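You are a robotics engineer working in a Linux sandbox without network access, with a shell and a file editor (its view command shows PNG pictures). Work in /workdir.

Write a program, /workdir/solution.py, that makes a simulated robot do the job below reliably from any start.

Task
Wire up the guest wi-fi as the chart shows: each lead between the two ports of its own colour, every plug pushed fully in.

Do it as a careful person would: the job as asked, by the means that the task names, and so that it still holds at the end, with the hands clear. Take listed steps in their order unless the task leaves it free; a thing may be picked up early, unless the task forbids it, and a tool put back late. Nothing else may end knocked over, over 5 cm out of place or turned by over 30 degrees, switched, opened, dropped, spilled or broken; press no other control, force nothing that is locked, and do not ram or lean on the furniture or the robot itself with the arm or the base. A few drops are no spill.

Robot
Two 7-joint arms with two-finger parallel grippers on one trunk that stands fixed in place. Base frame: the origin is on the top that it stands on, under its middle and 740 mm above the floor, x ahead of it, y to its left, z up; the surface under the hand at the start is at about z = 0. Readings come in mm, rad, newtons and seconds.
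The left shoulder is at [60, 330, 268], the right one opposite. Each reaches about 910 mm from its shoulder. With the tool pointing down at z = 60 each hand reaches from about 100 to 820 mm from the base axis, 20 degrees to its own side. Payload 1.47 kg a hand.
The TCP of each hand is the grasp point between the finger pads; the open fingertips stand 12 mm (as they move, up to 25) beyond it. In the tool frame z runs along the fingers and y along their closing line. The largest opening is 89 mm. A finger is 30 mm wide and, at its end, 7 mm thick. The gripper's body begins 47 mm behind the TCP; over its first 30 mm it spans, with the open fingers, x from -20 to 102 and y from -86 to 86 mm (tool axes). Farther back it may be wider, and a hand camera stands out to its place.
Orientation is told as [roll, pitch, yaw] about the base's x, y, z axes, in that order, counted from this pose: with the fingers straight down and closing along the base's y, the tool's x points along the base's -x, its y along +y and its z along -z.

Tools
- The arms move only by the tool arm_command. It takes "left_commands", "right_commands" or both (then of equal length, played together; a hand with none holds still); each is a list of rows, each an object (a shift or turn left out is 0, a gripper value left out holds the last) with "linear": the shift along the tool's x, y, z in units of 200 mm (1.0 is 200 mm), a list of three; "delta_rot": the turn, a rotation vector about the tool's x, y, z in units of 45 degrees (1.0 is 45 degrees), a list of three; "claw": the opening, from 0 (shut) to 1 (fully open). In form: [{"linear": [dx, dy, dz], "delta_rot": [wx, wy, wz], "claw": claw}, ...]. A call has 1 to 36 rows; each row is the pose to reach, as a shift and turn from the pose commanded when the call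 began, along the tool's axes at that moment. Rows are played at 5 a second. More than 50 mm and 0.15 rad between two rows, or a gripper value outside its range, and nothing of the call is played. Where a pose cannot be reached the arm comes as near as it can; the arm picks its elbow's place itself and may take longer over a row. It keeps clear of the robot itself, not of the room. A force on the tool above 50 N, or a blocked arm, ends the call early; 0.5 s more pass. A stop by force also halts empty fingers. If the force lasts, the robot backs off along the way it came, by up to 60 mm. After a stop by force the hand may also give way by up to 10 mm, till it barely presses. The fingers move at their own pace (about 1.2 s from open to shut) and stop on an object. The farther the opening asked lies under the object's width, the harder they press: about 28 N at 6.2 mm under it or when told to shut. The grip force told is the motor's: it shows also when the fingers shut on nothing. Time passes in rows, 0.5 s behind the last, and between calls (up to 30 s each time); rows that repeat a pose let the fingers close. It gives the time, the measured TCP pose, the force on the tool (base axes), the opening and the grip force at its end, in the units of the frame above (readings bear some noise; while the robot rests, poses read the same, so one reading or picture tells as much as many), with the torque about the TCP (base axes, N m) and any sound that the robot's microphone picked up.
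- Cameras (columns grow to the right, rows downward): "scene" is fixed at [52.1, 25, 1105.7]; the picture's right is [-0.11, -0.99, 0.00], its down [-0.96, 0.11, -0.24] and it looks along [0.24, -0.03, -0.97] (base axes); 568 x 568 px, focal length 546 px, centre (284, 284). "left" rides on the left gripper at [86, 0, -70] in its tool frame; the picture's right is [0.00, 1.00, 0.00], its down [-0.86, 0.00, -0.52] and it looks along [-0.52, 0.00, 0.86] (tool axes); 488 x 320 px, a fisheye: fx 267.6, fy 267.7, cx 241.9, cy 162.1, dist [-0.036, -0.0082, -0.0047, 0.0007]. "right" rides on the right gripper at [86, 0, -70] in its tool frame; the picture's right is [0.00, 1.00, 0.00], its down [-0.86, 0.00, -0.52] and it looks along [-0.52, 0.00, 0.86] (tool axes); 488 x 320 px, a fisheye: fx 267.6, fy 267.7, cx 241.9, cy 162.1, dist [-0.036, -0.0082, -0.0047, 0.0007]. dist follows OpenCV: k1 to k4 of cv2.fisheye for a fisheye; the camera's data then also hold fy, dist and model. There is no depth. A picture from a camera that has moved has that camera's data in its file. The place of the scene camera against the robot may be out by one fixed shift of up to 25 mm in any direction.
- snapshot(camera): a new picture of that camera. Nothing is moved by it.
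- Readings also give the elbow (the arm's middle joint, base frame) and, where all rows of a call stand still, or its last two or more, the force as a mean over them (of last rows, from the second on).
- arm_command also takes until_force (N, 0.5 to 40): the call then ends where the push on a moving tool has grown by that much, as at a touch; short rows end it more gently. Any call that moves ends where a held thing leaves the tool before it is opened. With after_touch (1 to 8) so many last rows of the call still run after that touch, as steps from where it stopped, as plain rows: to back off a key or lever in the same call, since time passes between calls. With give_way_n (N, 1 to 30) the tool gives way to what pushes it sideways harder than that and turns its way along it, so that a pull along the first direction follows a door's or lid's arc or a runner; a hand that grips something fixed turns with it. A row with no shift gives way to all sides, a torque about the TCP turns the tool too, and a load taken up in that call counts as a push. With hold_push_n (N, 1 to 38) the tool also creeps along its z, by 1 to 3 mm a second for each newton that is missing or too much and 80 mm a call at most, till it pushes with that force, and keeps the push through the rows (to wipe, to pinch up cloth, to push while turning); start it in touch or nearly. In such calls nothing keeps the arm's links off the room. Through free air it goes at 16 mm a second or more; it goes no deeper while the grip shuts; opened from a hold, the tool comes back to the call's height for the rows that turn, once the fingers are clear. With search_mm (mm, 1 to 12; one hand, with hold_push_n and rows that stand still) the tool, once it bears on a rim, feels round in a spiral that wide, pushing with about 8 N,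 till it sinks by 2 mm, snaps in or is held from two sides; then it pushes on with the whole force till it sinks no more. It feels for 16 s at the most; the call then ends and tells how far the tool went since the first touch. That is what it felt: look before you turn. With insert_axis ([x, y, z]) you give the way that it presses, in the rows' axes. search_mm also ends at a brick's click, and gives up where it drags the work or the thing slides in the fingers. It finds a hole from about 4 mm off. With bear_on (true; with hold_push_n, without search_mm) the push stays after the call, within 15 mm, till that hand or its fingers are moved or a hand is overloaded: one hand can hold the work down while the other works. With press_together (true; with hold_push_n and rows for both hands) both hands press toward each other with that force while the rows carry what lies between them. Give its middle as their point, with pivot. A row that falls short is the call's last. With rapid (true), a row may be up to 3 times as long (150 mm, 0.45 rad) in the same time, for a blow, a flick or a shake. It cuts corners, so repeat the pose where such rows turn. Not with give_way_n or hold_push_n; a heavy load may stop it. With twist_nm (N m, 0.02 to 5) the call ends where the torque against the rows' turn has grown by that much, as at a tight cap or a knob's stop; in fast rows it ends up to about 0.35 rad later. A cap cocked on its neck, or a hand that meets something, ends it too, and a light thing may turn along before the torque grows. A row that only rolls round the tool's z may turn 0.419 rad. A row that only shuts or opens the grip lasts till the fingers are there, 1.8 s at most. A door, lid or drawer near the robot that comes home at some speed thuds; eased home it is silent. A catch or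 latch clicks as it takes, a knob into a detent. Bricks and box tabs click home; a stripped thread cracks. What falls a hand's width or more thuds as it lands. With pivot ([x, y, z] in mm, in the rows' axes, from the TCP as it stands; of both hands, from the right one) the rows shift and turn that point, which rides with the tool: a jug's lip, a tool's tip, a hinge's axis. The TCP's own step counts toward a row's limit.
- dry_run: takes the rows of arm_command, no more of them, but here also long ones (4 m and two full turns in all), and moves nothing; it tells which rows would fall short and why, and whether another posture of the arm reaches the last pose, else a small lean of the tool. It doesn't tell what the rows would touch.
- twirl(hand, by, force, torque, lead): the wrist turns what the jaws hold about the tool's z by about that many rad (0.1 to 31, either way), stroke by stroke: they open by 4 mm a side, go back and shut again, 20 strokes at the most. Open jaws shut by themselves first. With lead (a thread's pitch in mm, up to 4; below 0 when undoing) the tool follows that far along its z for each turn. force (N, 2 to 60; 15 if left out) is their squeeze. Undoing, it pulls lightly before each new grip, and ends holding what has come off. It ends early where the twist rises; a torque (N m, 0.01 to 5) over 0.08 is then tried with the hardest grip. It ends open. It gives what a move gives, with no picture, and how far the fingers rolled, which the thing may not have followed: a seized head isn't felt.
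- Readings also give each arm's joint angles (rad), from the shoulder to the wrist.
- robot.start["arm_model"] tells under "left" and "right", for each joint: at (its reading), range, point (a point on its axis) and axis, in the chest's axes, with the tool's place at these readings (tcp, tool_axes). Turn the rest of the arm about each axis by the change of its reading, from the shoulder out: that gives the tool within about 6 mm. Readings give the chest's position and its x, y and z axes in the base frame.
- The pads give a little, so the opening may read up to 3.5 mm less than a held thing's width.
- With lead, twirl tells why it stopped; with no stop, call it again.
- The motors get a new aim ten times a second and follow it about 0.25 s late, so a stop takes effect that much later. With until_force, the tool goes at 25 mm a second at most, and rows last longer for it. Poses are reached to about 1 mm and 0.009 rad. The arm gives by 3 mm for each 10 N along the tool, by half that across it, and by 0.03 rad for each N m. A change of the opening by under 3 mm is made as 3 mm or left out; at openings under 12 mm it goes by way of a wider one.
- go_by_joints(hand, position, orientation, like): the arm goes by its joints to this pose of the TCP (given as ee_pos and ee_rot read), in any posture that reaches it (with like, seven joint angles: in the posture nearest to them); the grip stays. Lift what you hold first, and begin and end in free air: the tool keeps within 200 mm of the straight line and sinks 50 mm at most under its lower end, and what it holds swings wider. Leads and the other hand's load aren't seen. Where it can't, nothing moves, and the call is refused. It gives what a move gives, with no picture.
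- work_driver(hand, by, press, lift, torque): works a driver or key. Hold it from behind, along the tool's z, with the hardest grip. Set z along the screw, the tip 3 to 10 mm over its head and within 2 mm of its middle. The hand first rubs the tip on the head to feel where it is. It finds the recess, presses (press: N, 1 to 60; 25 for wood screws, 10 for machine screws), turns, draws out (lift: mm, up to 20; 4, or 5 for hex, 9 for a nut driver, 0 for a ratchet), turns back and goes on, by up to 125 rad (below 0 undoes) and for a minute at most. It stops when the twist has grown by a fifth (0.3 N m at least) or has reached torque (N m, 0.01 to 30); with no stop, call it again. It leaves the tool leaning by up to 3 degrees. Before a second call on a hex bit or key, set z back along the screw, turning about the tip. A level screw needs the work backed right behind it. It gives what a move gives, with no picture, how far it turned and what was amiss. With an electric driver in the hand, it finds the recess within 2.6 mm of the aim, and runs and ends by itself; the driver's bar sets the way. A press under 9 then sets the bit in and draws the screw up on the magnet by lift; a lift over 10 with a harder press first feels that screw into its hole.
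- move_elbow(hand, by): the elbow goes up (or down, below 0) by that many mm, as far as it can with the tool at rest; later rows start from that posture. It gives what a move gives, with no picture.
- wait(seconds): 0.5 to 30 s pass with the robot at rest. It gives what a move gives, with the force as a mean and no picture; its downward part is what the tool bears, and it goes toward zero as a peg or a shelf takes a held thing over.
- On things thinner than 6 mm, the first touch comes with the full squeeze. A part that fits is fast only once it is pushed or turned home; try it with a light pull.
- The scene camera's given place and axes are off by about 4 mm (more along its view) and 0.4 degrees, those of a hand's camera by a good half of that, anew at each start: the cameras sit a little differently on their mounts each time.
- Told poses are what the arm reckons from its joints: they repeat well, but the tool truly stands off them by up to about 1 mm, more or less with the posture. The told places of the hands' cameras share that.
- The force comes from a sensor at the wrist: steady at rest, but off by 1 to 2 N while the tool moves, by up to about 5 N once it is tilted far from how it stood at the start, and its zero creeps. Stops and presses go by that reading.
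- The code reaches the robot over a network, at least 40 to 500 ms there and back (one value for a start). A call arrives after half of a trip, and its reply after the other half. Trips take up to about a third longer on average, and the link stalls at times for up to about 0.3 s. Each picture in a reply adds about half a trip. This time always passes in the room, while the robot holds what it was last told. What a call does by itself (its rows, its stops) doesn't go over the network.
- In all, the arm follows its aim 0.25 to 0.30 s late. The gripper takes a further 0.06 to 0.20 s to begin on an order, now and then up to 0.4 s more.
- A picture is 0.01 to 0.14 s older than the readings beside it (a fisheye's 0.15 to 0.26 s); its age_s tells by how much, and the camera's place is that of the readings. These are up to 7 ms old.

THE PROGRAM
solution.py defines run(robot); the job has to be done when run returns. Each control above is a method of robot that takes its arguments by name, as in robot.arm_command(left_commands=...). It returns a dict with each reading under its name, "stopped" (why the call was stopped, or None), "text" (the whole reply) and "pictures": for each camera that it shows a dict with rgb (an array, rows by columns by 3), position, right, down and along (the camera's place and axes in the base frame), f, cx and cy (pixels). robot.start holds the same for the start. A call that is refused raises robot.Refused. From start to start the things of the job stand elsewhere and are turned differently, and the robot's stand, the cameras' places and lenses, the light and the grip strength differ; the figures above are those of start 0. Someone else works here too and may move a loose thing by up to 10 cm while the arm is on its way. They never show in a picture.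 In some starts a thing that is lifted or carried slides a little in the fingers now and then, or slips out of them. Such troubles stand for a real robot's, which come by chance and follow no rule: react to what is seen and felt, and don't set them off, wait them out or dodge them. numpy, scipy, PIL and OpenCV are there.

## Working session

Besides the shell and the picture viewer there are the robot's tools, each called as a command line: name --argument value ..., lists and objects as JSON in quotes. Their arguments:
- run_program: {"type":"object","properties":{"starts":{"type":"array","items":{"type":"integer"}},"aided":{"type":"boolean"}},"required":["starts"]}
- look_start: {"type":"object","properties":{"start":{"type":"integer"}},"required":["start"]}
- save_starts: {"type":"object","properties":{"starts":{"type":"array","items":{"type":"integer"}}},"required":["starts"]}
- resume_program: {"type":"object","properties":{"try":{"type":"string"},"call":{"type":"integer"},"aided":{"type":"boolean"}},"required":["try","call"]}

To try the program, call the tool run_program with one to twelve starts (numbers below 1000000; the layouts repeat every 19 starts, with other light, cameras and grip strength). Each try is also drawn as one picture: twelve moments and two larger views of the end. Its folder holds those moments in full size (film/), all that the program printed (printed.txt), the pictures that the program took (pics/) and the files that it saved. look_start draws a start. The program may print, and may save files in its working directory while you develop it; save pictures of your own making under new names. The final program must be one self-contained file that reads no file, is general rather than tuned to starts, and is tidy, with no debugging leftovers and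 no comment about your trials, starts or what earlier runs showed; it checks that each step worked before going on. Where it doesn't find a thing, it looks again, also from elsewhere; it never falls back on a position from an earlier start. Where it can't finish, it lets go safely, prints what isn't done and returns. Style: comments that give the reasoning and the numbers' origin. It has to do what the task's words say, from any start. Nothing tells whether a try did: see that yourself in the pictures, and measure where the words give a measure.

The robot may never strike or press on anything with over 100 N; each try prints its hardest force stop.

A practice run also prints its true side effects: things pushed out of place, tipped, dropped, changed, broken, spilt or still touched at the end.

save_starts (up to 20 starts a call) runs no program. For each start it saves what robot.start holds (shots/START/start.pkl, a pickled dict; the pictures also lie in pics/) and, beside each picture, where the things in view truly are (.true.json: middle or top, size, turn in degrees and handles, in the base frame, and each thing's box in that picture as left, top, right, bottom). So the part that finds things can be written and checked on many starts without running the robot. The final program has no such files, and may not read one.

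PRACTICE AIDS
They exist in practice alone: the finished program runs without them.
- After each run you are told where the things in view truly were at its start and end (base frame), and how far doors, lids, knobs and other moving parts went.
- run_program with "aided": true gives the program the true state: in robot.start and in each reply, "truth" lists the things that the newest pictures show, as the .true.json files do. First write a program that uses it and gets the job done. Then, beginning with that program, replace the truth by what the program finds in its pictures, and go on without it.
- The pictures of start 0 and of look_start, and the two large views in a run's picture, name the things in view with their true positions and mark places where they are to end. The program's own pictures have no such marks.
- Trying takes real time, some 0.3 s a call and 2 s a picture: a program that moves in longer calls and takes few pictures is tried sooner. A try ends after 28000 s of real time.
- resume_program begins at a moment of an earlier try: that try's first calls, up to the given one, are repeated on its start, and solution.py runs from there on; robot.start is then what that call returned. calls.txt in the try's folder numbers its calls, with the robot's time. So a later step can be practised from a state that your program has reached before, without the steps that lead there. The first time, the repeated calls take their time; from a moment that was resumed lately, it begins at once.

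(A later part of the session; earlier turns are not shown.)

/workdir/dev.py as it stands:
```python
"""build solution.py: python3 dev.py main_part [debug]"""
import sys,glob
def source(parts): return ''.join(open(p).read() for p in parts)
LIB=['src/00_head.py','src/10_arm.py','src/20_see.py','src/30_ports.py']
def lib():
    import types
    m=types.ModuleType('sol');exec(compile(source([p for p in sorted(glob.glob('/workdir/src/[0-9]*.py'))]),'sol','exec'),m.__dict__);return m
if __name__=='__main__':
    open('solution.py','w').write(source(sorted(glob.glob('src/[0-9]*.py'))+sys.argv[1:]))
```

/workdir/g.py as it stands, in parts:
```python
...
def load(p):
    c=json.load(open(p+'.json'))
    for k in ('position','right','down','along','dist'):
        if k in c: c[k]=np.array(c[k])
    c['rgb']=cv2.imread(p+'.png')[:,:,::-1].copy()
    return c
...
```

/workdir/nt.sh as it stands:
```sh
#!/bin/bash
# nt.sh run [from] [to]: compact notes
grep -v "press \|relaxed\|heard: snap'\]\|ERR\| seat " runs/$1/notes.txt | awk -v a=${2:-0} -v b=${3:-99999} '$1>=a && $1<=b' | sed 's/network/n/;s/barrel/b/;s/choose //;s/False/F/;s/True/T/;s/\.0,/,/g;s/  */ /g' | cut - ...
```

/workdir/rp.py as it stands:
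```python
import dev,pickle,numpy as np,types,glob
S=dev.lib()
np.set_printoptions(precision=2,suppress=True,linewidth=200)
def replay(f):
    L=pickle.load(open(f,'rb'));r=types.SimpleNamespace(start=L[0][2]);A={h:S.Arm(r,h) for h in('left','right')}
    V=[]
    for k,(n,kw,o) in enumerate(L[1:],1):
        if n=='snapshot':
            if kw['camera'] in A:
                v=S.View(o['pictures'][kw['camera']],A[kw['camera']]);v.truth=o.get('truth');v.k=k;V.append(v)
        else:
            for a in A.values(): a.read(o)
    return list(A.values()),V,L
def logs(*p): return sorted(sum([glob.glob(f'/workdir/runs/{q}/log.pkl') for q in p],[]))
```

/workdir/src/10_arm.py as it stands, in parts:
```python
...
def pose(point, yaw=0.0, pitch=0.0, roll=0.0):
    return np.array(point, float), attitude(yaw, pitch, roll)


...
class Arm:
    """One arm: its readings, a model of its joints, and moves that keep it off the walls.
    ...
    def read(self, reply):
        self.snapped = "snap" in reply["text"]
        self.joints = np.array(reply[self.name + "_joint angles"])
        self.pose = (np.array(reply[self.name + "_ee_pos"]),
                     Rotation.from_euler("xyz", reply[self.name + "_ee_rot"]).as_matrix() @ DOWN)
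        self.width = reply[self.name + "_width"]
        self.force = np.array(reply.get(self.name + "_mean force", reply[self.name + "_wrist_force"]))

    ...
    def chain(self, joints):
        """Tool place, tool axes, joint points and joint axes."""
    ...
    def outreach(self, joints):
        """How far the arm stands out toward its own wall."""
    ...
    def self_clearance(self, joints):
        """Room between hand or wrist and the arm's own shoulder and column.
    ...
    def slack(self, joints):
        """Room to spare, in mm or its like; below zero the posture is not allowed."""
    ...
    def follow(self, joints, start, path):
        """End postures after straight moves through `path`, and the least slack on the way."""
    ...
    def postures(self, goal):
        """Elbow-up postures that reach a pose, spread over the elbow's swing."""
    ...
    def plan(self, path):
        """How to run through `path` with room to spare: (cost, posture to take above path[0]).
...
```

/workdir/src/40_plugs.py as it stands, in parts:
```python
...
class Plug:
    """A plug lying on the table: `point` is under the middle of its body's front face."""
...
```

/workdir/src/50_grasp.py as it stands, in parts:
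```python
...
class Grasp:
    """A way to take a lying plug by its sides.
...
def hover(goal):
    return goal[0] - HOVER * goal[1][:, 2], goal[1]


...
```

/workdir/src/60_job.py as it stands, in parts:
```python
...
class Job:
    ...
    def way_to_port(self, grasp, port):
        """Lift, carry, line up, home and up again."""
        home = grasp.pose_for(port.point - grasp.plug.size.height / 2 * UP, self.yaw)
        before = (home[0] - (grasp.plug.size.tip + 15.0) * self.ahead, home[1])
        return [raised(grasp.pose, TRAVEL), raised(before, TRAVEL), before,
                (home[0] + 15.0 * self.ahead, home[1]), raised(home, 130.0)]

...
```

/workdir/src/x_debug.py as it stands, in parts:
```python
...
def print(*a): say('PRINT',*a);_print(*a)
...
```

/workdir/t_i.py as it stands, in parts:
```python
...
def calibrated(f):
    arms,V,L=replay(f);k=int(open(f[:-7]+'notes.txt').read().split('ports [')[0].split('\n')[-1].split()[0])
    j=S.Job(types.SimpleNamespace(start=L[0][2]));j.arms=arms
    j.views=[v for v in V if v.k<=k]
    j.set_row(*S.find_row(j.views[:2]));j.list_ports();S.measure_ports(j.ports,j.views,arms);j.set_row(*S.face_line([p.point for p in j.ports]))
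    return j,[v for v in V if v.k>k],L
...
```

```bash
cd /workdir && cat > t_o.py <<'E'
import pickle,json,numpy as np,cv2,glob
PY={'g':(380,280),'y':(200,100),'b':(25,-135),'r':(-45,-295),'w':(-195,-375)}
SH={0:0,1:-100,2:100,3:-100,4:0,5:0,7:-50,8:100,9:0,11:100,12:0,13:-100,14:0,17:-100}
CO={'g':(0,160,0),'y':(0,200,230),'b':(255,80,0),'r':(0,0,255),'w':(120,120,120)}
def loop(a,b):
    t=np.linspace(0,np.pi,41);sp=abs(a-b);dep=180-sp/6
    return np.stack([414-33-(dep-33)*np.sin(t)**0.8,(a+b)/2+(a-b)/2*np.sign(np.cos(t))*np.abs(np.cos(t))**0.8],1)
IM=[]
for s in range(19):
    T={}
    for c in ('scene','left','right'):
        for t in json.load(open(f'shots/{s}/pics/000_{c}.true.json'))['things']:
            T[(t['name'],tuple(np.round(t.get('centre',t.get('top',[0,0,0])))))]=t
    r=[t for t in T.values() if 'modem' in t['name'] or 'port' in t['name'] or 'socket' in t['name']]
    if s==0: print(sorted(set(k[0] for k in T)))
    P=[(t['name'][0],np.array(t['centre'][:2]),np.radians(t['yaw']+90)) for t in T.values() if 'plug' in t['name']]
    C={t['name'][0]:np.array(t['corners']) for t in T.values() if 'lead' in t['name']}
    sh=SH.get(s)
    if sh is None: sh=round((np.mean([p[1][1] for p in P])+6)/50)*50
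    im=np.full((300,1260,3),255,np.uint8);px=lambda q:(int(630-q[1]),int(430-q[0]))
    B={}
    for c,(a,b) in PY.items():
        l=loop(a+sh,b+sh);l=np.vstack([[414,a+sh],l,[414,b+sh]]);cv2.polylines(im,[np.array([px(q) for q in l])],False,CO[c],1)
        B[c]=[]
        for i,(pc,p,y) in enumerate(P):
            h=np.array([np.cos(y),np.sin(y)]);ax=p+np.linspace(-28,19,8)[:,None]*h
            cv2.line(im,px(p+19*h),px(p-19*h),CO[pc],13)
            d=np.linalg.norm(l[:,None]-ax,axis=2).min()
            if pc!=c and d<30: B[c].append('%s%d:%d'%(pc,i%2,d))
    todo=set(PY);order=''
    while todo:
        free=[c for c in todo if not any(b[0] in todo for b in B[c])]
        if not free: break
        order+=''.join(free)+'|';todo-=set(free)
    print(s,sh,order,{c:[b for b in B[c] if b[0] in todo] for c in todo})
E
python3 t_o.py
```

```text
['blue lead', 'blue plug', 'green lead', 'green plug', 'red lead', 'red plug', 'white lead', 'white plug', 'yellow lead', 'yellow plug']
0 0 ybg|r|w| {}
1 -100 wg| {'y': ['b0:16'], 'b': ['r0:0'], 'r': ['b1:0']}
2 100 g| {'y': ['b0:17'], 'b': ['r0:10'], 'w': ['r1:3'], 'r': ['b1:17', 'w0:2']}
3 -100 wg| {'y': ['b0:17'], 'b': ['y1:8'], 'r': ['b1:0']}
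4 0 w|r|b| {'y': ['g1:3'], 'g': ['y0:27']}
5 0 wg| {'y': ['b0:19'], 'b': ['r0:12'], 'r': ['b1:13']}
6 0 bg|yr|w| {}
7 -50 g| {'y': ['b0:0'], 'b': ['y1:7', 'r0:3'], 'w': ['r1:21'], 'r': ['b1:7']}
8 100  {'y': ['g1:4'], 'b': ['r0:21'], 'w': ['r1:7'], 'g': ['y0:15'], 'r': ['w0:15']}
9 0 wg| {'y': ['b0:5'], 'b': ['r0:1'], 'r': ['b1:27']}
10 0 wgr| {'y': ['b0:12', 'b1:20'], 'b': ['y1:24']}
11 100 ywg|r|b| {}
12 0 yg| {'b': ['r0:2'], 'w': ['r1:28'], 'r': ['w0:26']}
13 -100 w| {'y': ['b0:17'], 'b': ['r0:1', 'r1:8'], 'g': ['y0:10'], 'r': ['b1:8']}
14 0 wg| {'y': ['b0:18'], 'b': ['r0:3'], 'r': ['b1:2']}
15 0 ybwg|r| {}
16 50 g| {'y': ['b0:1'], 'b': ['r0:17'], 'w': ['r1:2'], 'r': ['b1:18', 'w0:3']}
17 -100 wgr|b|y| {}
18 0 w| {'y': ['b0:7'], 'b': ['r0:2'], 'g': ['y0:6'], 'r': ['b1:1']}
```

```bash
cd /workdir && grep -n "would not go\|slipped\|held back\|met something" runs/010_*/notes.txt | cut -c1-150; grep -h " seat " runs/010_*/notes.txt | awk '{printf "%s %s/%s%s; ",substr($4,1,1),$11,$12,substr($13,1,1)} END{print ""}'; for s in 2 3; do k=$(grep "would not go" runs/010_start$s/notes.txt | head -1 | cut -d' ' -f1); awk -v a=$((k-48)) -v b=$k '$1>=a && $1<=b' runs/010_start$s/notes.txt | cut -c1-130 | sed 's/  */ /g' | head -24; done
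```

```text
runs/010_start2/notes.txt:73:126 240 PRINT yellow plug: it would not go into the yellow network port at y = 300
runs/010_start3/notes.txt:70:121 194 PRINT yellow plug: it would not go into the yellow network port at y = 0
runs/010_start3/notes.txt:160:262 403 PRINT blue plug: it slipped out of the fingers
runs/010_start8/notes.txt:113:215 363 PRINT white plug: it slipped out of the fingers
r 0.89/-0.5T; b 0.90/-0.5T; y 0.77/0.0T; y 0.91/1.0T; g 0.67/-3.0F; g 0.81/-2.0F; b 0.65/-4.0F; w 0.83/0.5F; r 0.88/-2.0T; w 0.96/0.0T; b 0.66/1.5F; y 0.63/2.0F; y 0.56/2.5F; g 0.67/-3.0F; g 0.76/-1.0F; r 0.61/2.0F; b 0.67/-3.5F; w 0.97/1.5F; r 0.66/-4.0F; w 0.97/1.0F; y 0.60/2.5F; g 0.75/-3.0F; g 0.63/4.0F; y 0.89/-0.5T; b 0.96/0.0T; r 0.63/-4.0F; b 0.69/-3.5F; w 0.92/0.0F; r 0.59/3.0F; w 0.92/1.0F; r 0.62/6.0F; b 0.69/-3.0F; y 0.61/-3.5F; y 0.63/-3.5F; g 0.66/-4.0F; g 0.78/-3.0F; b 0.65/2.5F; w 0.91/2.0F; r 0.59/5.5F; w 0.87/0.0F; b 0.97/-0.5T; y 0.85/-0.5T; y 0.74/-1.0T; g 0.98/-0.5T; g 0.75/-2.0F; r 0.61/-4.0F; b 0.72/-3.5F; w 0.90/0.0F; r 0.58/2.5F; w 0.96/0.5F; y 0.54/1.5F; y 0.55/3.0F; g 0.75/-3.5F; g 0.82/-2.5F; b 0.91/-1.5T; r 0.92/-2.0T; b 0.94/-1.5T; w 0.97/-0.5T; r 0.85/-1.5T; w 0.96/-1.0T; 
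78 147 press 1.0 [1. 0.7 3.6] F [-21. 0.1 -1.8] rot [ -5. 107. 0.] w 12.9
79 149 press 1.0 [0.8 0.8 3.3] F [-13.3 -0.5 -1.5] rot [-4. 94. -4.] w 12.9
80 150 press 1.0 [0.5 0.8 2.8] F [-4.5 1. -2.9] rot [ 2. 82. -8.] w 12.9
81 151 relaxed [0.3 0.9 2.6] F [-0.3 -1.4 -0.7] rot [ 4. 71. -12.] w 12.9
86 156 choose 0.3s left yellow network [346. 327.] yaw -31 sc 0.87 (21.0, 1.3, 0.0, False) open 28.0 gc 0.0 cost 2.5 plan 6.1 IN 3
88 162 choose 0.3s left yellow network [345. 327.] yaw -31 sc 0.72 (21.0, 1.3, 0.0, False) open 28.0 gc 0.0 cost 1.6 plan 6.1 IN 3
89 164 ERR left network False along 0.7 side 0.4 yaw 0.8 z 7.0 tilt 90 [15.0, 13.0, 39.0]
91 169 picked w 15.2 dz -0.4
93 174 press 12 [-9.7 0.1 -1. ] F [-1.7 0.3 -0.9] rot [ 3. 5. -4.] w 15.2
94 175 press 18 [-9.2 0.2 -1.3] F [-11.5 -0.6 -2. ] rot [ 0. 19. -6.] w 14.7
95 177 press 24 [-9.2 0.5 -1.1] F [-17. 0.3 -0.8] rot [ 0. 26. -4.] w 14.7
96 178 press 30 [-8.5 0.7 -0.8] F [-22. -1.3 0.7] rot [-2. 33. -6.] w 15.2
97 179 press 35 [-7.7 0.4 -0.2] F [-26.9 -0.3 -0.1] rot [ 0. 43. -4.] w 14.7
98 180 press 40 [-6.7 0.4 0.4] F [-33.2 -1.9 -0.9] rot [ 3. 56. -2.] w 14.7
99 182 press 44 [-5.6 0.3 0.7] F [-36.6 -0.6 -1.4] rot [ 3. 61. 1.] w 14.7
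100 183 press 46 [6. 0.4 4.9] F [-21.7 0.8 -3.3] rot [ 2. 28. -1.] w 14.7
101 184 press 46 [6. 0.4 5. ] F [-35.9 -0.6 -0.2] rot [ 2. 30. -1.] w 14.7
102 186 FEEL [6. 0.4 5. ] F [-45.2 -2. 2.4] rot [ 2. 31. 1.] w 14.7
103 203 # ['the left tool went since the first touch: [-0.1, 0.1, 0.3]']
103 203 press 12 [6. 0.4 5.3] F [-8.9 -0.7 -1.6] rot [ 5. 40. 1.] w 14.7
104 204 press 18 [6. 0.4 5.3] F [ -9.2 -3.5 -13.2] rot [ 5. 40. -1.] w 14.7
105 205 press 24 [6. 0.4 5.4] F [-17.6 -1.8 -3.7] rot [ 5. 40. 1.] w 14.7
106 206 press 30 [6. 0.4 5.4] F [-24.3 -2.8 0.1] rot [ 5. 42. 1.] w 14.7
107 208 press 35 [6. 0.4 5.4] F [-30.7 -2. 1.4] rot [ 6. 44. 1.] w 14.7
73 115 press 24 [-3.9 -0.2 0.6] F [-8.6 0.3 -2.7] rot [-0. 21. 3.] w 14.7
74 116 # ['heard: snap']
74 116 press 15.0 [ 0.1 -0.5 0.7] F [-9.9 1.9 -5.5] rot [-2. 26. 4.] w 14.7
75 117 press 1.0 [ 0.5 -0.4 0.6] F [-12.5 -0.5 -2.4] rot [-3. 25. 1.] w 14.7
76 118 press 1.0 [ 0.4 -0.4 0.3] F [-4.6 0.3 -3.4] rot [ 0. 16. -1.] w 14.7
77 120 relaxed [ 0.6 -0.3 0.1] F [-2.3 -1. -0.8] rot [ 2. 9. -2.] w 14.7
81 123 choose 0.2s right yellow network [322. -95.] yaw -45 sc 0.81 (21.0, 1.3, 0.0, False) open 28.0 gc 0.0 cost 1.4 plan 0.0 IN 
83 126 choose 0.2s right yellow network [324. -96.] yaw -43 sc 0.74 (21.0, 1.3, 0.0, False) open 28.0 gc 0.0 cost 0.2 plan 0.0 IN 
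84 128 ERR right network False along 2.3 side 0.9 yaw 0.8 z 7.0 tilt 82 [15.0, 13.0, 39.0]
86 132 picked w 14.7 dz 0.8
88 137 press 12 [-9.3 -0.1 1.3] F [-2.3 -1. 2.1] rot [ 7. 2. -1.] w 15.2
89 138 press 18 [-8.1 -0.1 1.4] F [-7.1 -0.6 0.4] rot [ 2. 12. 3.] w 15.2
90 140 press 24 [-6.6 -0.3 1.7] F [-12.9 -0.9 -0.7] rot [-0. 19. 6.] w 15.2
91 141 press 30 [-4.7 -0.4 1.6] F [-18.1 0. -2.2] rot [-0. 23. 8.] w 15.2
92 142 press 35 [-4.4 -0.4 1.6] F [-25.3 0.5 -2.3] rot [-4. 31. 11.] w 15.2
93 143 press 40 [-4. -0.4 1.8] F [-33. -1.9 -2.2] rot [-9. 45. 13.] w 15.2
94 144 press 44 [-3.5 -0.4 1.9] F [-35.3 -1.6 -3. ] rot [-12. 52. 15.] w 15.2
95 146 press 46 [ 6.5 -0.7 3.2] F [-24.8 0.4 -6.5] rot [-7. 40. 10.] w 15.2
96 147 press 46 [ 6.5 -0.7 3.2] F [-34.2 -2. -4.7] rot [-8. 40. 10.] w 15.2
97 148 FEEL [ 6.5 -0.7 3.2] F [-42. -2.4 -2.2] rot [-9. 42. 12.] w 15.2
98 165 # ['the right tool went since the first touch: [-0.4, 0.6, -0.7]']
98 165 press 12 [6.2 0.1 2.4] F [-8.9 0.8 -0.7] rot [-58. 9. 46.] w 15.2
99 166 press 18 [6.2 0.1 2.5] F [-11.7 -1.8 -2.3] rot [-58. 11. 46.] w 15.2
100 167 press 24 [6.2 0.1 2.5] F [-14.8 -1.7 -2.9] rot [-58. 11. 45.] w 15.2
```

```bash
cd /workdir && cat runs/010_start4/printed.txt | head; head -c 1500 runs/010_start4/calls.txt; echo; wc -l runs/010_start4/calls.txt; grep -n "stop" runs/010_start4/calls.txt | head -20 | cut -c1-200; ls runs/010_start4/pics | wc -l
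```

```text
green plug: it slipped out of the fingers
1 2.0 s go_by_joints
2 3.0 s arm_command
3 3.1 s snapshot
4 4.9 s go_by_joints
5 5.9 s arm_command
6 6.0 s snapshot
7 8.5 s go_by_joints
8 9.5 s arm_command
9 11.1 s arm_command
10 11.2 s snapshot
11 12.6 s arm_command
12 12.7 s snapshot
13 14.6 s arm_command
14 14.6 s snapshot
15 16.1 s arm_command
16 16.2 s snapshot
17 17.9 s arm_command
18 17.9 s snapshot
19 23.9 s arm_command
20 25.9 s arm_command
21 25.9 s snapshot
22 27.6 s arm_command
23 27.6 s snapshot
24 29.1 s arm_command
25 29.2 s snapshot
26 30.3 s arm_command
27 31.7 s go_by_joints
28 32.9 s arm_command
29 32.9 s snapshot
30 34.6 s arm_command
31 34.6 s snapshot
32 37.8 s arm_command
33 37.8 s snapshot
34 43.7 s arm_command
35 43.8 s snapshot
36 51.5 s arm_command
37 51.5 s snapshot
38 54.4 s arm_command
39 54.4 s snapshot
40 57.4 s arm_command
41 57.5 s snapshot
42 64.5 s go_by_joints
43 65.5 s arm_command
44 65.6 s snapshot
45 71.2 s arm_command
46 71.2 s snapshot
47 72.7 s arm_command
48 76.1 s arm_command
49 77.5 s arm_command
50 80.5 s arm_command
51 82.1 s arm_command
52 83.3 s arm_command
53 84.5 s arm_command
54 85.8 s arm_command
55 87.0 s arm_command
56 88.2 s arm_command
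57 89.4 s arm_command
58 90.6 s arm_command
59 91.8 s arm_command
60 92.8 s arm_command
61 94.4 s arm_command
62 94.5 s snapshot
63 100.8 s arm_command
64 100.8 s snapshot
65 102.4 s arm_command
66 105.8 s arm_command
67 107.2 s arm_command
68 110.6 s arm_command
69 112.4 s arm_command
70 113.6 s arm_command
71 114.8 s arm_command
72 1
284 runs/010_start4/calls.txt
144
```

```bash
cd /workdir && cat > t_p.py <<'E'
import glob,re,sys,pickle
for f in sorted(sum([glob.glob(f'runs/{a}/notes.txt') for a in sys.argv[1:]],[])):
    N=open(f).read().split('\n');out=[];cur=None;last=None
    for l in N:
        m=re.search(r'choose \S+ (\w)\w+ (\w)\w+ (\S+) .*(False|True)\) .* IN (-?\d+)',l)
        if m: cur=m[2]+(m[3][-1] if m[2]=='w' else '')+m[1].upper()+('f' if m[4]=='True' else '');fe=''
        if 'FEEL' in l: fe='?'
        m=re.search(r'press (\S+) \[ *(\S+) .*F \[ *(\S+) ',l)
        if m: last=(float(m[2].rstrip(']')),-float(m[3]))
        if 'heard: snap' in l and last: out.append('%s%s %.0f@%.0f'%(cur,fe,last[1],last[0]))
        if 'would not' in l: out.append(cur+' FAIL')
    L=pickle.load(open(f[:-9]+'log.pkl','rb'));g=[max(o.get(h+'_finger_force',0) for n,k,o in L if n!='snapshot') for h in('left','right')]
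    print(f.split('/')[1][3:],g,' '.join(out))
E
python3 t_p.py '009_*' '010_*' | cut -c1-200; awk '$1>=130 && $1<=160' runs/010_start2/notes.txt | cut -c1-130 | sed 's/  */ /g' | head -22
```

```text
_start0 [28.7, 28.7] yL 18@-4 bL 9@-5 rL 13@-6 bR 11@-6 rR 13@-5 gL 28@-5 waR 9@-6 wcR? 4@-2 gLf 6@-2 yLf 24@-0
_start14 [28.5, 28.6] waRf 13@-4 wcR 9@-4 rR 14@-4 bR 15@-5 gL 13@-7 rRf 10@-2 yL 31@-3 bR 11@-6 yL 17@-4 gLf 13@-2
_start5 [28.4, 28.5] waR 11@-3 bL? 16@-3 yLf 25@-2 gL 18@-5 rRf 10@-3 rRf 12@-4 gLf 14@-2 yLf 20@0 wcRf 11@-1
_start1 [28.6, 28.5] waR 9@-0 yRf 22@-1 gLf 15@-1 yL 31@-3 bRf 15@-2 rRf 18@-2 rRf 13@-5 wcRf 12@-2 gLf 16@-4
_start11 [28.5, 28.7] bL 23@-3 yL 9@-3 bL 17@-2 wcRf 13@-2 rL 13@-4 rRf 11@-2 gLf 10@-6 gLf 33@-4 waRf 13@-4 yLf 15@-8
_start12 [28.9, 28.6] waR 10@-2 gL 15@-4 rRf 11@-2 bL 24@-3 bR 15@-2 yL 24@-1 rRf 19@-3 gLf 18@-4 yL 17@-4 wcRf? 2@-0
_start13 [28.6, 28.7] waR 11@-3 rR 21@-3 bR 16@-1 rR 19@-3 bR 16@-4 wcRf 11@-5 yL 20@-0 yL 10@-4 gL 15@-2 gLf 12@-2
_start17 [28.4, 28.4] waR 13@-4 rR 17@-1 bR 11@-6 yL 14@-1
_start2 [28.8, 28.8] gLf 12@-0 wcRf? 28@-1 yL FAIL yLf 15@-2 bL 14@-2 bL 16@-2 rL 18@-2 rRf 19@-2 yLf 7@-3 gL 35@-3 waRf 10@-3
_start3 [28.2, 28.8] yR 20@-1 bR 9@-4 yR FAIL yR 24@-3 waR 12@-4 wcR 12@-2 rR 12@-2 rR 16@1 gLf 10@-4
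_start5 [28.5, 28.6] waR? 36@-1 yLf 25@-2 gL 25@-5 gLf 16@-4 wcRf 11@-2 bR 16@-2 rR 12@-3 bL 16@-4 rRf 12@-4 yR 13@-3
_start7 [28.6, 28.4] bL 25@-5 yL 9@-4 bR 15@-2 gL 33@-3 gL 14@-1 yLf? 33@-0 waR 9@-2 wcRf 10@-4 rRf 12@-4 rRf 14@-4
_start8 [28.6, 28.5] bL 14@-1 bL 24@-3 yL 17@-4 gL 16@-3 rR 13@-5 rLf 19@-5 waRf 12@-3 yLf 12@-6 wcRf 19@-0
_start9 [28.5, 28.4] gL 7@-3 wcR 12@-0 gLf 13@-1 bL 10@-5 yL 16@-2 bR 8@-3 yL 17@-3 rRf 19@-3
134 257 choose 0.4s left yellow network [307. 297.] yaw -10 sc 0.94 (21.0, 1.3, 0.0, True) open 28.0 gc 0.0 cost 2.1 plan 4.5 IN 3
137 263 choose 0.2s left yellow network [307. 296.] yaw -11 sc 0.85 (21.0, 1.3, 0.0, True) open 28.0 gc 0.0 cost 0.7 plan 3.6 IN 3
138 265 ERR left network True along 0.5 side -0.6 yaw -0.0 z 7.0 tilt 90 [15.0, 13.0, 39.0]
140 270 picked w 15.2 dz 0.2
142 274 press 12 [-9.9 -0.1 0.6] F [-2.7 1.8 1.2] rot [-0. 7. 2.] w 14.7
143 276 press 18 [-6.6 0. 0.9] F [-4.9 0.1 -1.2] rot [-2. 14. 1.] w 14.7
144 277 press 24 [-5.3 0.1 1.4] F [-10.6 -0.4 -1.1] rot [-2. 26. 1.] w 14.7
145 278 press 30 [-1.7 0.5 1.6] F [-14.6 -0.7 -3. ] rot [-2. 33. -1.] w 14.7
146 280 # ['heard: snap']
146 280 press 15.0 [0.3 0.2 1.4] F [-19.1 -0.1 -4.8] rot [-2. 42. 0.] w 14.7
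147 281 press 1.0 [0.2 0.2 1.2] F [-13.9 0.4 -4.3] rot [-2. 35. 0.] w 14.7
148 282 press 1.0 [0.1 0.3 1. ] F [-6.4 -0.3 -3.4] rot [-2. 19. 1.] w 14.7
149 284 relaxed [-0.1 0.2 0.7] F [-2.8 1. -1.6] rot [-2. 11. 2.] w 14.7
153 287 choose 0.4s left blue network [326. 64.] yaw 9 sc 0.94 (21.0, 1.3, 0.0, False) open 28.0 gc 0.0 cost 3.5 plan 0.0 IN -35 
156 296 choose 0.2s left blue network [325. 64.] yaw 11 sc 0.99 (21.0, 1.3, 0.0, False) open 28.0 gc 0.0 cost 1.8 plan 0.0 IN -35
157 298 ERR left network False along 0.8 side -0.9 yaw 0.0 z 7.0 tilt 90 [15.0, 13.0, 39.0]
159 303 picked w 14.7 dz 0.5
```

```bash
cd /workdir && cat > t_q.py <<'E'
from rp import *
import os,re
D=[]
for f in logs('010_*'):
    if not os.path.exists(f[:-7]+'notes.txt'): continue
    L=pickle.load(open(f,'rb'));N=open(f[:-7]+'notes.txt').read()
    bad=[int(m) for m in re.findall(r'(\d+) \d+ PRINT .*another posture',N)]
    r=types.SimpleNamespace(start=L[0][2]);A={h:S.Arm(r,h) for h in('left','right')}
    w=re.search(r'\[np.float64\((\S+)\), np.float64\((\S+)\)\]',N)
    A['left'].wall,A['right'].wall=(float(w[1]),float(w[2])) if w else (600,600)
    for k,(n,kw,o) in enumerate(L):
        if n=='go_by_joints':
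            a=A[kw['hand']];q=np.array(o[kw['hand']+'_joint angles']);d=q-kw['like'];D.append(np.abs(d).max())
            if k in bad or np.abs(d).max()>.25: print(f.split('/')[-2],k,k in bad,kw['hand'],np.round(kw['position']),'like',np.array(kw['like']),'d',d,a.slack(np.array([kw['like'],q])))
    print(f.split('/')[-2],bad,[L[k][0] for k in bad])
print(np.percentile(D,[10,50,75,90,95,100]),len(D))
E
python3 t_q.py | cut -c1-230 | grep -v '\[\] \[\]'
```

```text
010_start1 195 True left [312. 110. 170.] like [ 0.13 -0.46  0.57  2.59  0.3   0.97 -0.24] d [-0.03 -0.01  0.03 -0.    0.01  0.01 -0.  ] [49.32 50.32]
010_start1 [195] ['go_by_joints']
010_start12 215 True left [334. 168. 170.] like [ 1.05 -0.71 -0.51  2.81 -0.53  0.81  0.58] d [-0.04  0.01  0.04  0.    0.04 -0.01 -0.02] [0.12 6.1 ]
010_start12 [215] ['go_by_joints']
010_start3 283 True right [ 333. -155.  170.] like [ 1.09 -0.67 -0.51  2.8  -0.52  0.8   0.6 ] d [-0.05  0.01  0.05  0.    0.04 -0.01 -0.03] [91.53 92.72]
010_start3 [283] ['go_by_joints']
010_start7 45 True right [ 315. -517.  170.] like [-1.22 -0.54  0.56  2.64  0.33  0.99  2.18] d [-0.01  0.    0.01 -0.    0.01  0.   -0.  ] [25.43 24.9 ]
010_start7 194 True right [ 315. -517.  170.] like [-1.23 -0.54  0.57  2.64  0.34  1.    2.21] d [-0.03 -0.01  0.03 -0.    0.01  0.   -0.01] [24.59 24.22]
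010_start7 [45, 194, 204, 215, 231, 242] ['go_by_joints', 'go_by_joints', 'arm_command', 'arm_command', 'arm_command', 'arm_command']
[0.01 0.02 0.03 0.05 0.05 0.13] 228
```

```bash
cd /workdir && W=150 ./nt.sh 010_start7 190 260; cat > t_r.py <<'E'
from t_i import *
for run,ks in (('010_start7',(45,194,204,215)),('010_start12',(215,)),('010_start1',(195,))):
    j,V,L=calibrated(f'runs/{run}/log.pkl');N=open(f'runs/{run}/notes.txt').read().split('\n')
    for k in ks:
        l=[l for l in N if ' choose ' in l and int(l.split()[0])<k][-1]
        m=re.search(r'choose \S+ (\w+) (\w+) (\S+) \[ *(\S+) +(\S+)\] yaw (\S+) sc \S+ \((.*)\) open (\S+) .* (IN \S+|MOVE)',l)
        arm=j.arms[m[1]=='right'];arm.read(L[k][2]);arm.aim=arm.pose
        P=S.Plug(m[2],m[3],np.array([float(m[4]),float(m[5]),0]),np.radians(float(m[6])),1,None);b,fl,le,fp=eval(m[7])
        g=S.Grasp(P,b,fl,13,le,fp);path=[S.hover(g.pose),g.pose] if L[k][0]=='go_by_joints' else []
        if m[9]!='MOVE': path+=j.way_to_port(g,min(j.ports,key=lambda p:abs(p.point[1]-float(m[9][3:]))))
        q=arm.joints[None];st=arm.aim;print(run,k,l[-75:])
        for goal in path:
            q,le=arm.follow(q,st,[goal]);st=goal
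            print('   ',goal[0].round(),'least %.0f wall %.0f own %.0f'%(le[0],arm.wall-8-arm.outreach(q)[0],arm.self_clearance(q)[0]),q[0])
print(arm.limits.T)
E
python3 t_r.py | cut -c1-150
```

```text
190 320 0.7s right white usb-a [ 336. -517.] yaw 3 sc 0.97 (21, 4.8, 0, F) open 30.0 gc 2.0 cost 5.9 plan 0.0 IN -425 
192 324 0.6s right white usb-a [ 336. -517.] yaw 1 sc 1.00 (21, 4.8, 0, F) open 30.0 gc 2.0 cost 4.5 plan 1.1 IN -425 fresh
194 327 PRINT white plug: the right arm took another posture than planned
198 330 0.3s right red b [ 325. -299.] yaw 12 sc 0.93 (21, 1.3, 0, F) open 25.0 gc 0.0 cost 4.6 plan 6.1 IN -345 
201 334 0.3s right red b [ 326. -299.] yaw 10 sc 0.86 (21, 1.3, 0, F) open 25.0 gc 0.0 cost 3.9 plan 8.0 IN -345 fresh
204 342 picked w 11.9 dz -0.4
204 342 PRINT red plug: the right arm took another posture than planned
210 349 0.2s right white usb-c [ 330. -387.] yaw 3 sc 0.99 (21, 1.3, 0, F) open 26.0 gc 0.0 cost 4.6 plan 5.8 IN -245 
212 351 0.2s right white usb-c [ 330. -387.] yaw 2 sc 1.00 (21, 1.3, 0, F) open 26.0 gc 0.0 cost 3.3 plan 7.1 IN -245 fresh
215 359 picked w 12.9 dz 0.2
215 359 PRINT white plug: the right arm took another posture than planned
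219 364 0.2s right red b [ 325. -300.] yaw 9 sc 0.95 (21, 1.3, 0, T) open 25.0 gc 0.0 cost 4.5 plan 2.2 IN -345 
222 369 0.2s right white usb-c [ 329. -386.] yaw 0 sc 0.97 (21, 1.3, 0, T) open 26.0 gc 0.0 cost 4.2 plan 0.0 IN -245 
224 372 0.4s right red b [ 326. -299.] yaw 10 sc 0.96 (21, 4.8, 0, F) open 25.0 gc 2.0 cost 7.7 plan 6.9 IN -345 
228 379 0.3s right red b [ 326. -299.] yaw 10 sc 0.88 (21, 4.8, 0, F) open 25.0 gc 2.0 cost 6.6 plan 7.4 IN -345 fresh
231 386 picked w 11.9 dz -0.0
231 386 PRINT red plug: the right arm took another posture than planned
237 393 0.2s right white usb-c [ 330. -387.] yaw 4 sc 0.99 (21, 4.8, 0, F) open 26.0 gc 2.0 cost 7.6 plan 5.9 IN -245 
239 395 0.2s right white usb-c [ 331. -387.] yaw 1 sc 1.00 (21, 4.8, 0, F) open 26.0 gc 2.0 cost 6.3 plan 7.1 IN -245 fresh
242 403 picked w 13.2 dz -0.4
242 403 PRINT white plug: the right arm took another posture than planned
246 407 0.1s right white usb-a [ 336. -517.] yaw 1 sc 0.99 (21, 1.3, 0, F) open 30.0 gc 0.0 cost 8.8 plan 0.0 IN -425 
248 410 0.1s right white usb-a [ 336. -517.] yaw 1 sc 1.00 (21, 1.3, 0, F) open 30.0 gc 0.0 cost 7.2 plan 0.0 IN -425 fresh
251 417 picked w 17.2 dz -0.2
010_start7 45 sc 0.99 (21.0, 1.3, 0.0, False) open 30.0 gc 0.0 cost 3.1 plan 1.2 IN -425 
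    [ 315. -517.   96.] least 26 wall 26 own 89 [-1.26 -0.36  0.67  2.75  0.34  0.7   2.2 ]
    [ 315. -517.   26.] least -inf wall 26 own 51 [-1.41 -0.05  0.8   2.8   0.1   0.38  2.39]
    [ 315. -517.   95.] least 27 wall 26 own 84 [-1.31 -0.36  0.72  2.75  0.37  0.71  2.18]
    [ 369. -425.   95.] least 44 wall 116 own 70 [-1.17 -0.4   0.92  2.72  0.48  0.73  2.48]
    [ 369. -425.   70.] least 62 wall 116 own 58 [-1.22 -0.3   0.99  2.74  0.45  0.62  2.51]
    [ 409. -425.   70.] least 49 wall 116 own 82 [-1.39 -0.13  1.15  2.62  0.22  0.58  2.71]
    [ 394. -425.  130.] least 64 wall 116 own 80 [-1.21 -0.43  0.94  2.6   0.46  0.86  2.5 ]
010_start7 194 00 (21.0, 4.8, 0.0, False) open 30.0 gc 2.0 cost 4.5 plan 1.1 IN -425 fresh
    [ 315. -517.  100.] least 25 wall 25 own 88 [-1.28 -0.37  0.69  2.75  0.36  0.72  2.22]
    [ 315. -517.   30.] least -inf wall 25 own 52 [-1.43 -0.07  0.82  2.8   0.14  0.4   2.39]
    [ 315. -517.   95.] least 26 wall 25 own 82 [-1.32 -0.37  0.74  2.75  0.38  0.71  2.21]
    [ 369. -425.   95.] least 43 wall 116 own 70 [-1.18 -0.4   0.93  2.72  0.49  0.74  2.48]
    [ 369. -425.   74.] least 63 wall 116 own 59 [-1.22 -0.32  0.99  2.74  0.46  0.63  2.5 ]
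    [ 409. -425.   74.] least 55 wall 116 own 83 [-1.39 -0.16  1.15  2.62  0.25  0.6   2.68]
    [ 394. -425.  130.] least 64 wall 116 own 80 [-1.21 -0.43  0.94  2.6   0.46  0.86  2.5 ]
010_start7 204 86 (21.0, 1.3, 0.0, False) open 25.0 gc 0.0 cost 3.9 plan 8.0 IN -345 fresh
    [ 305. -303.   95.] least 32 wall 182 own 38 [-0.42 -0.69  0.64  2.96  0.54  0.84  2.69]
    [ 368. -345.   95.] least 17 wall 186 own 75 [-0.7  -0.4   0.7   2.77  0.39  0.71  2.8 ]
    [ 368. -345.   69.] least 9 wall 187 own 69 [-0.73 -0.3   0.75  2.8   0.36  0.59  2.83]
    [ 409. -345.   69.] least -30 wall 184 own 92 [-0.84 -0.13  0.83  2.67  0.18  0.57  2.96]
    [ 394. -345.  130.] least -6 wall 188 own 83 [-0.75 -0.4   0.72  2.65  0.36  0.83  2.82]
010_start7 215 00 (21.0, 1.3, 0.0, False) open 26.0 gc 0.0 cost 3.3 plan 7.1 IN -245 fresh
    [ 309. -388.   95.] least 26 wall 155 own 32 [-0.89 -0.69  0.77  2.92  0.63  0.86  2.42]
    [ 371. -245.   95.] least -3 wall 191 own 45 [-0.83 -0.57  1.15  2.7   0.72  0.84  2.87]
    [ 371. -245.   71.] least -4 wall 195 own 30 [-0.9  -0.49  1.26  2.72  0.73  0.73  2.87]
    [ 409. -245.   71.] least -19 wall 210 own 50 [-1.14 -0.38  1.44  2.6   0.62  0.69  2.92]
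    [ 394. -245.  130.] least -15 wall 193 own 65 [-0.86 -0.57  1.09  2.59  0.64  0.95  2.89]
010_start12 215 1 sc 0.78 (21.0, 1.3, -0.22, True) open 28.0 gc 4.4 cost 7.8 plan 6.5 MOVE 
    [334. 168.  97.] least 16 wall 55 own 56 [ 0.99 -0.46 -0.55  2.91 -0.59  0.47  0.6 ]
    [348. 162.  29.] least 53 wall 154 own 54 [ 1.06 -0.04 -0.64  2.89 -0.52  0.07  0.57]
010_start1 195 -41 sc 0.86 (30.0, 1.3, 0.0, True) open 28.0 gc 5.0 cost 6.6 plan 1.2 MOVE 
    [312. 110.  96.] least 50 wall 52 own 102 [ 0.06 -0.28  0.69  2.69  0.28  0.69 -0.21]
    [312. 110.  26.] least -inf wall 52 own 64 [-0.06  0.02  0.77  2.74 -0.04  0.39  0.03]
[[-3.05 -2.02 -3.05 -0.05 -3.05 -1.66 -3.05]
 [ 3.05  2.06  3.05  3.16  3.05  3.11  3.05]]
```

```bash
cd /workdir && ls runs/010_start4/pics | grep png | tr '\n' ' '; python3 - <<'E'
import cv2,glob,numpy as np
F=sorted(glob.glob('/workdir/runs/010_start4/pics/*.png'))
T=[]
for f in F[-46:-16]:
    im=cv2.resize(cv2.imread(f),(244,160),interpolation=cv2.INTER_AREA);cv2.putText(im,f.split('/')[-1][:-4],(10,15),0,.5,(255,0,255),1);T.append(im)
cv2.imwrite('/workdir/view/a.png',np.vstack([np.hstack(T[i:i+6]) for i in range(0,30,6)]))
E
```

```text
000_left.png 000_right.png 000_scene.png 003_left.png 007_right.png 012_left.png 014_left.png 016_left.png 019_left.png 021_left.png 025_right.png 027_right.png 030_right.png 034_right.png 037_right.png 039_right.png 042_left.png 045_left.png 047_left.png 050_right.png 054_right.png 057_right.png 077_right.png 080_right.png 102_right.png 104_right.png 107_left.png 109_left.png 127_left.png 131_right.png 135_left.png 153_left.png 156_right.png 160_left.png 162_right.png 172_right.png 175_right.png 191_right.png 193_right.png 210_right.png 212_right.png 229_right.png 233_left.png 255_left.png 257_left.png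 259_left.png 261_left.png 264_left.png 267_left.png 269_right.png 271_right.png 273_right.png 276_left.png 287_left.png 289_left.png 291_left.png 293_left.png 295_left.png 297_left.png 300_left.png 302_left.png 304_left.png 306_left.png 308_left.png 310_left.png 312_left.png 314_left.png 316_left.png 318_left.png 320_left.png 322_left.png 324_left.png 
```

View /workdir/view/a.png

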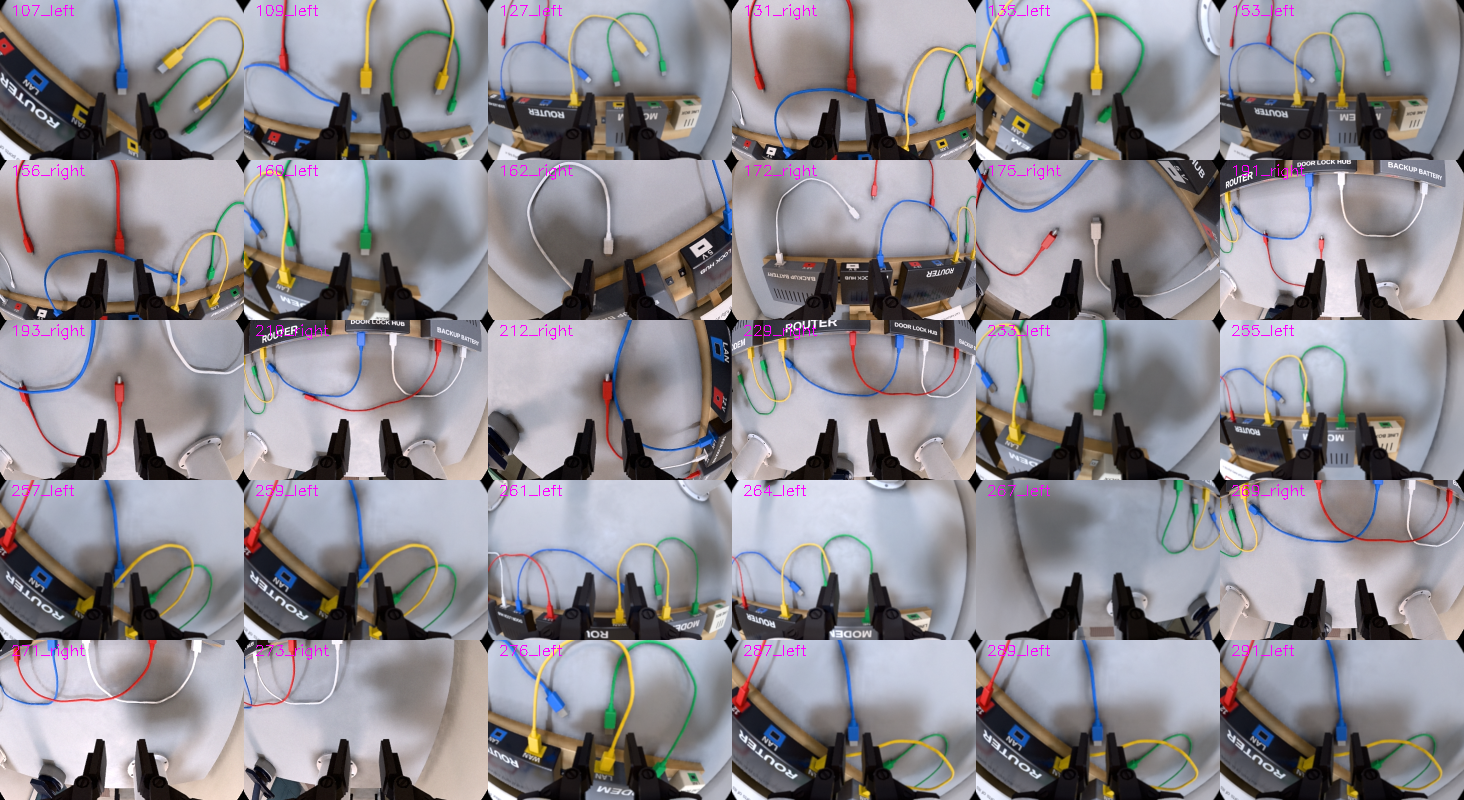

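```bash
cd /workdir && W=150 ./nt.sh 010_start17 | tail -5; cat > t_s.py <<'E'
from t_i import *
j,V,L=calibrated('runs/010_start17/log.pkl')
for a in j.arms:
    a.aim=a.pose;q=a.joints[None];print(a.name,a.pose[0],a.pose[1][0,0],q,'slack',a.slack(q),a.wall-a.outreach(q),a.self_clearance(q),a.wall)
a=j.arms[1]
for x,y in ((340,270),(360,200),(360,340),(390,270),(400,400),(330,450)):
    for yaw in (0,np.pi):
        g=S.pose((x,-max(y,365),190.),yaw);o=a.postures(g);print(x,y,yaw,a.follow(a.joints[None],a.aim,[g])[1],len(o),a.plan([g]) is not None)
E
python3 t_s.py; grep -c "heard: pop" runs/010_*/notes.txt runs/009*/notes.txt | tr '\n' ' '
```

```text
105 170 4.6s left yellow n [216. 43.] yaw 31 sc 0.92 (21, 1.3, 0, F) open 28.0 gc 0.0 cost 4.5 plan 3.0 IN 100 
109 182 1.3s left yellow n [217. 43.] yaw 29 sc 0.89 (21, 1.3, 0, F) open 28.0 gc 0.0 cost 2.4 plan 0.0 IN 100 fresh
112 190 picked w 14.7 dz -0.4
124 208 5.0s left green n [327. 78.] yaw -17 sc 0.96 (21, 1.3, 0, F) open 28.0 gc 0.0 cost 4.3 plan 0.0 IN 180 
126 215 1.3s left yellow n [289. -70.] yaw -45 sc 0.85 (21, 1.3, 0, F) open 28.0 gc 0.0 cost 2.1 plan 0.0 IN -0 
left [307.3  83.6  95.8] -0.9576681396171733 [[ 0.52 -0.18  0.27  2.65  0.08  0.66 -2.71]] slack [42.57] [50.57] [142.49] 495.5
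right [ 359.6 -221.9  190.9] -0.9999900000273334 [[-1.45  1.19  2.1   2.52 -0.93  1.54 -1.97]] slack [1.51] [27.6] [26.96] 687.5
340 270 0 [-69.52] 28 False
340 270 3.141592653589793 [-706.67] 60 False
360 200 0 [-59.2] 28 False
360 200 3.141592653589793 [-716.86] 60 False
360 340 0 [-59.2] 28 False
360 340 3.141592653589793 [-716.86] 60 False
390 270 0 [-45.74] 24 False
390 270 3.141592653589793 [-730.72] 60 False
400 400 0 [-51.71] 24 False
400 400 3.141592653589793 [-764.5] 60 False
330 450 0 [-100.55] 30 False
330 450 3.141592653589793 [-785.91] 59 False
runs/010_start1/notes.txt:0 runs/010_start11/notes.txt:0 runs/010_start12/notes.txt:0 runs/010_start13/notes.txt:0 runs/010_start17/notes.txt:0 runs/010_start2/notes.txt:0 runs/010_start3/notes.txt:0 runs/010_start5/notes.txt:0 runs/010_start7/notes.txt:0 runs/010_start8/notes.txt:0 runs/010_start9/notes.txt:0 runs/009_start0/notes.txt:0 runs/009_start14/notes.txt:0 runs/009_start5/notes.txt:0 
```

```bash
cd /workdir && cat >> t_s.py <<'E'
print()
for z in (190,260,330):
  for x,y in ((340,365),(400,300),(360,222)):
    g=S.pose((x,-y,z),0);o=a.postures(g);st=a.joints[None]
    Q=[st+s*(o-st) for s in np.linspace(.1,.9,9)];P=np.array([a.chain(q)[0] for q in Q])
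    print(z,x,y,a.plan([g]) is not None,len(o),'minz %.0f maxx %.0f wall %.0f'%(P[...,2].min(0).max(),P[...,0].max(0).min(),np.array([a.wall-a.outreach(q) for q in Q]).min(0).max()))
Q=np.array([o['right_joint angles'] for n,k,o in L if n!='snapshot']);print(Q[::12])
E
python3 t_s.py | tail -21
```

```text
330 450 0 [-100.55] 30 False
330 450 3.141592653589793 [-785.91] 59 False

190 340 365 False 28 minz 79 maxx 316 wall 65
190 400 300 False 25 minz 88 maxx 359 wall 67
190 360 222 True 29 minz 37 maxx 339 wall 69
260 340 365 False 27 minz 94 maxx 322 wall 66
260 400 300 False 24 minz 107 maxx 371 wall 67
260 360 222 True 29 minz 56 maxx 350 wall 70
330 340 365 False 26 minz 105 maxx 329 wall 66
330 400 300 True 21 minz 120 maxx 384 wall 67
330 360 222 True 28 minz 74 maxx 361 wall 69
[[-0.94 -0.77  0.53  2.27  0.36  1.57  2.6 ]
 [ 0.55 -0.64 -0.31  2.69 -0.21  1.08 -2.74]
 [ 1.03 -0.67 -0.84  2.89 -0.65  0.85 -2.35]
 [-0.9  -0.28  0.2   3.05  0.16  0.37  1.68]
 [-0.71 -0.44  0.68  2.81  0.42  0.73  2.64]
 [-0.95 -0.16  0.78  2.68  0.21  0.59  2.79]
 [-0.8   0.92  1.53  2.39 -1.11  1.09 -1.68]
 [-1.45  1.19  2.1   2.52 -0.93  1.54 -1.97]
 [-1.45  1.19  2.1   2.52 -0.93  1.54 -1.97]]
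```

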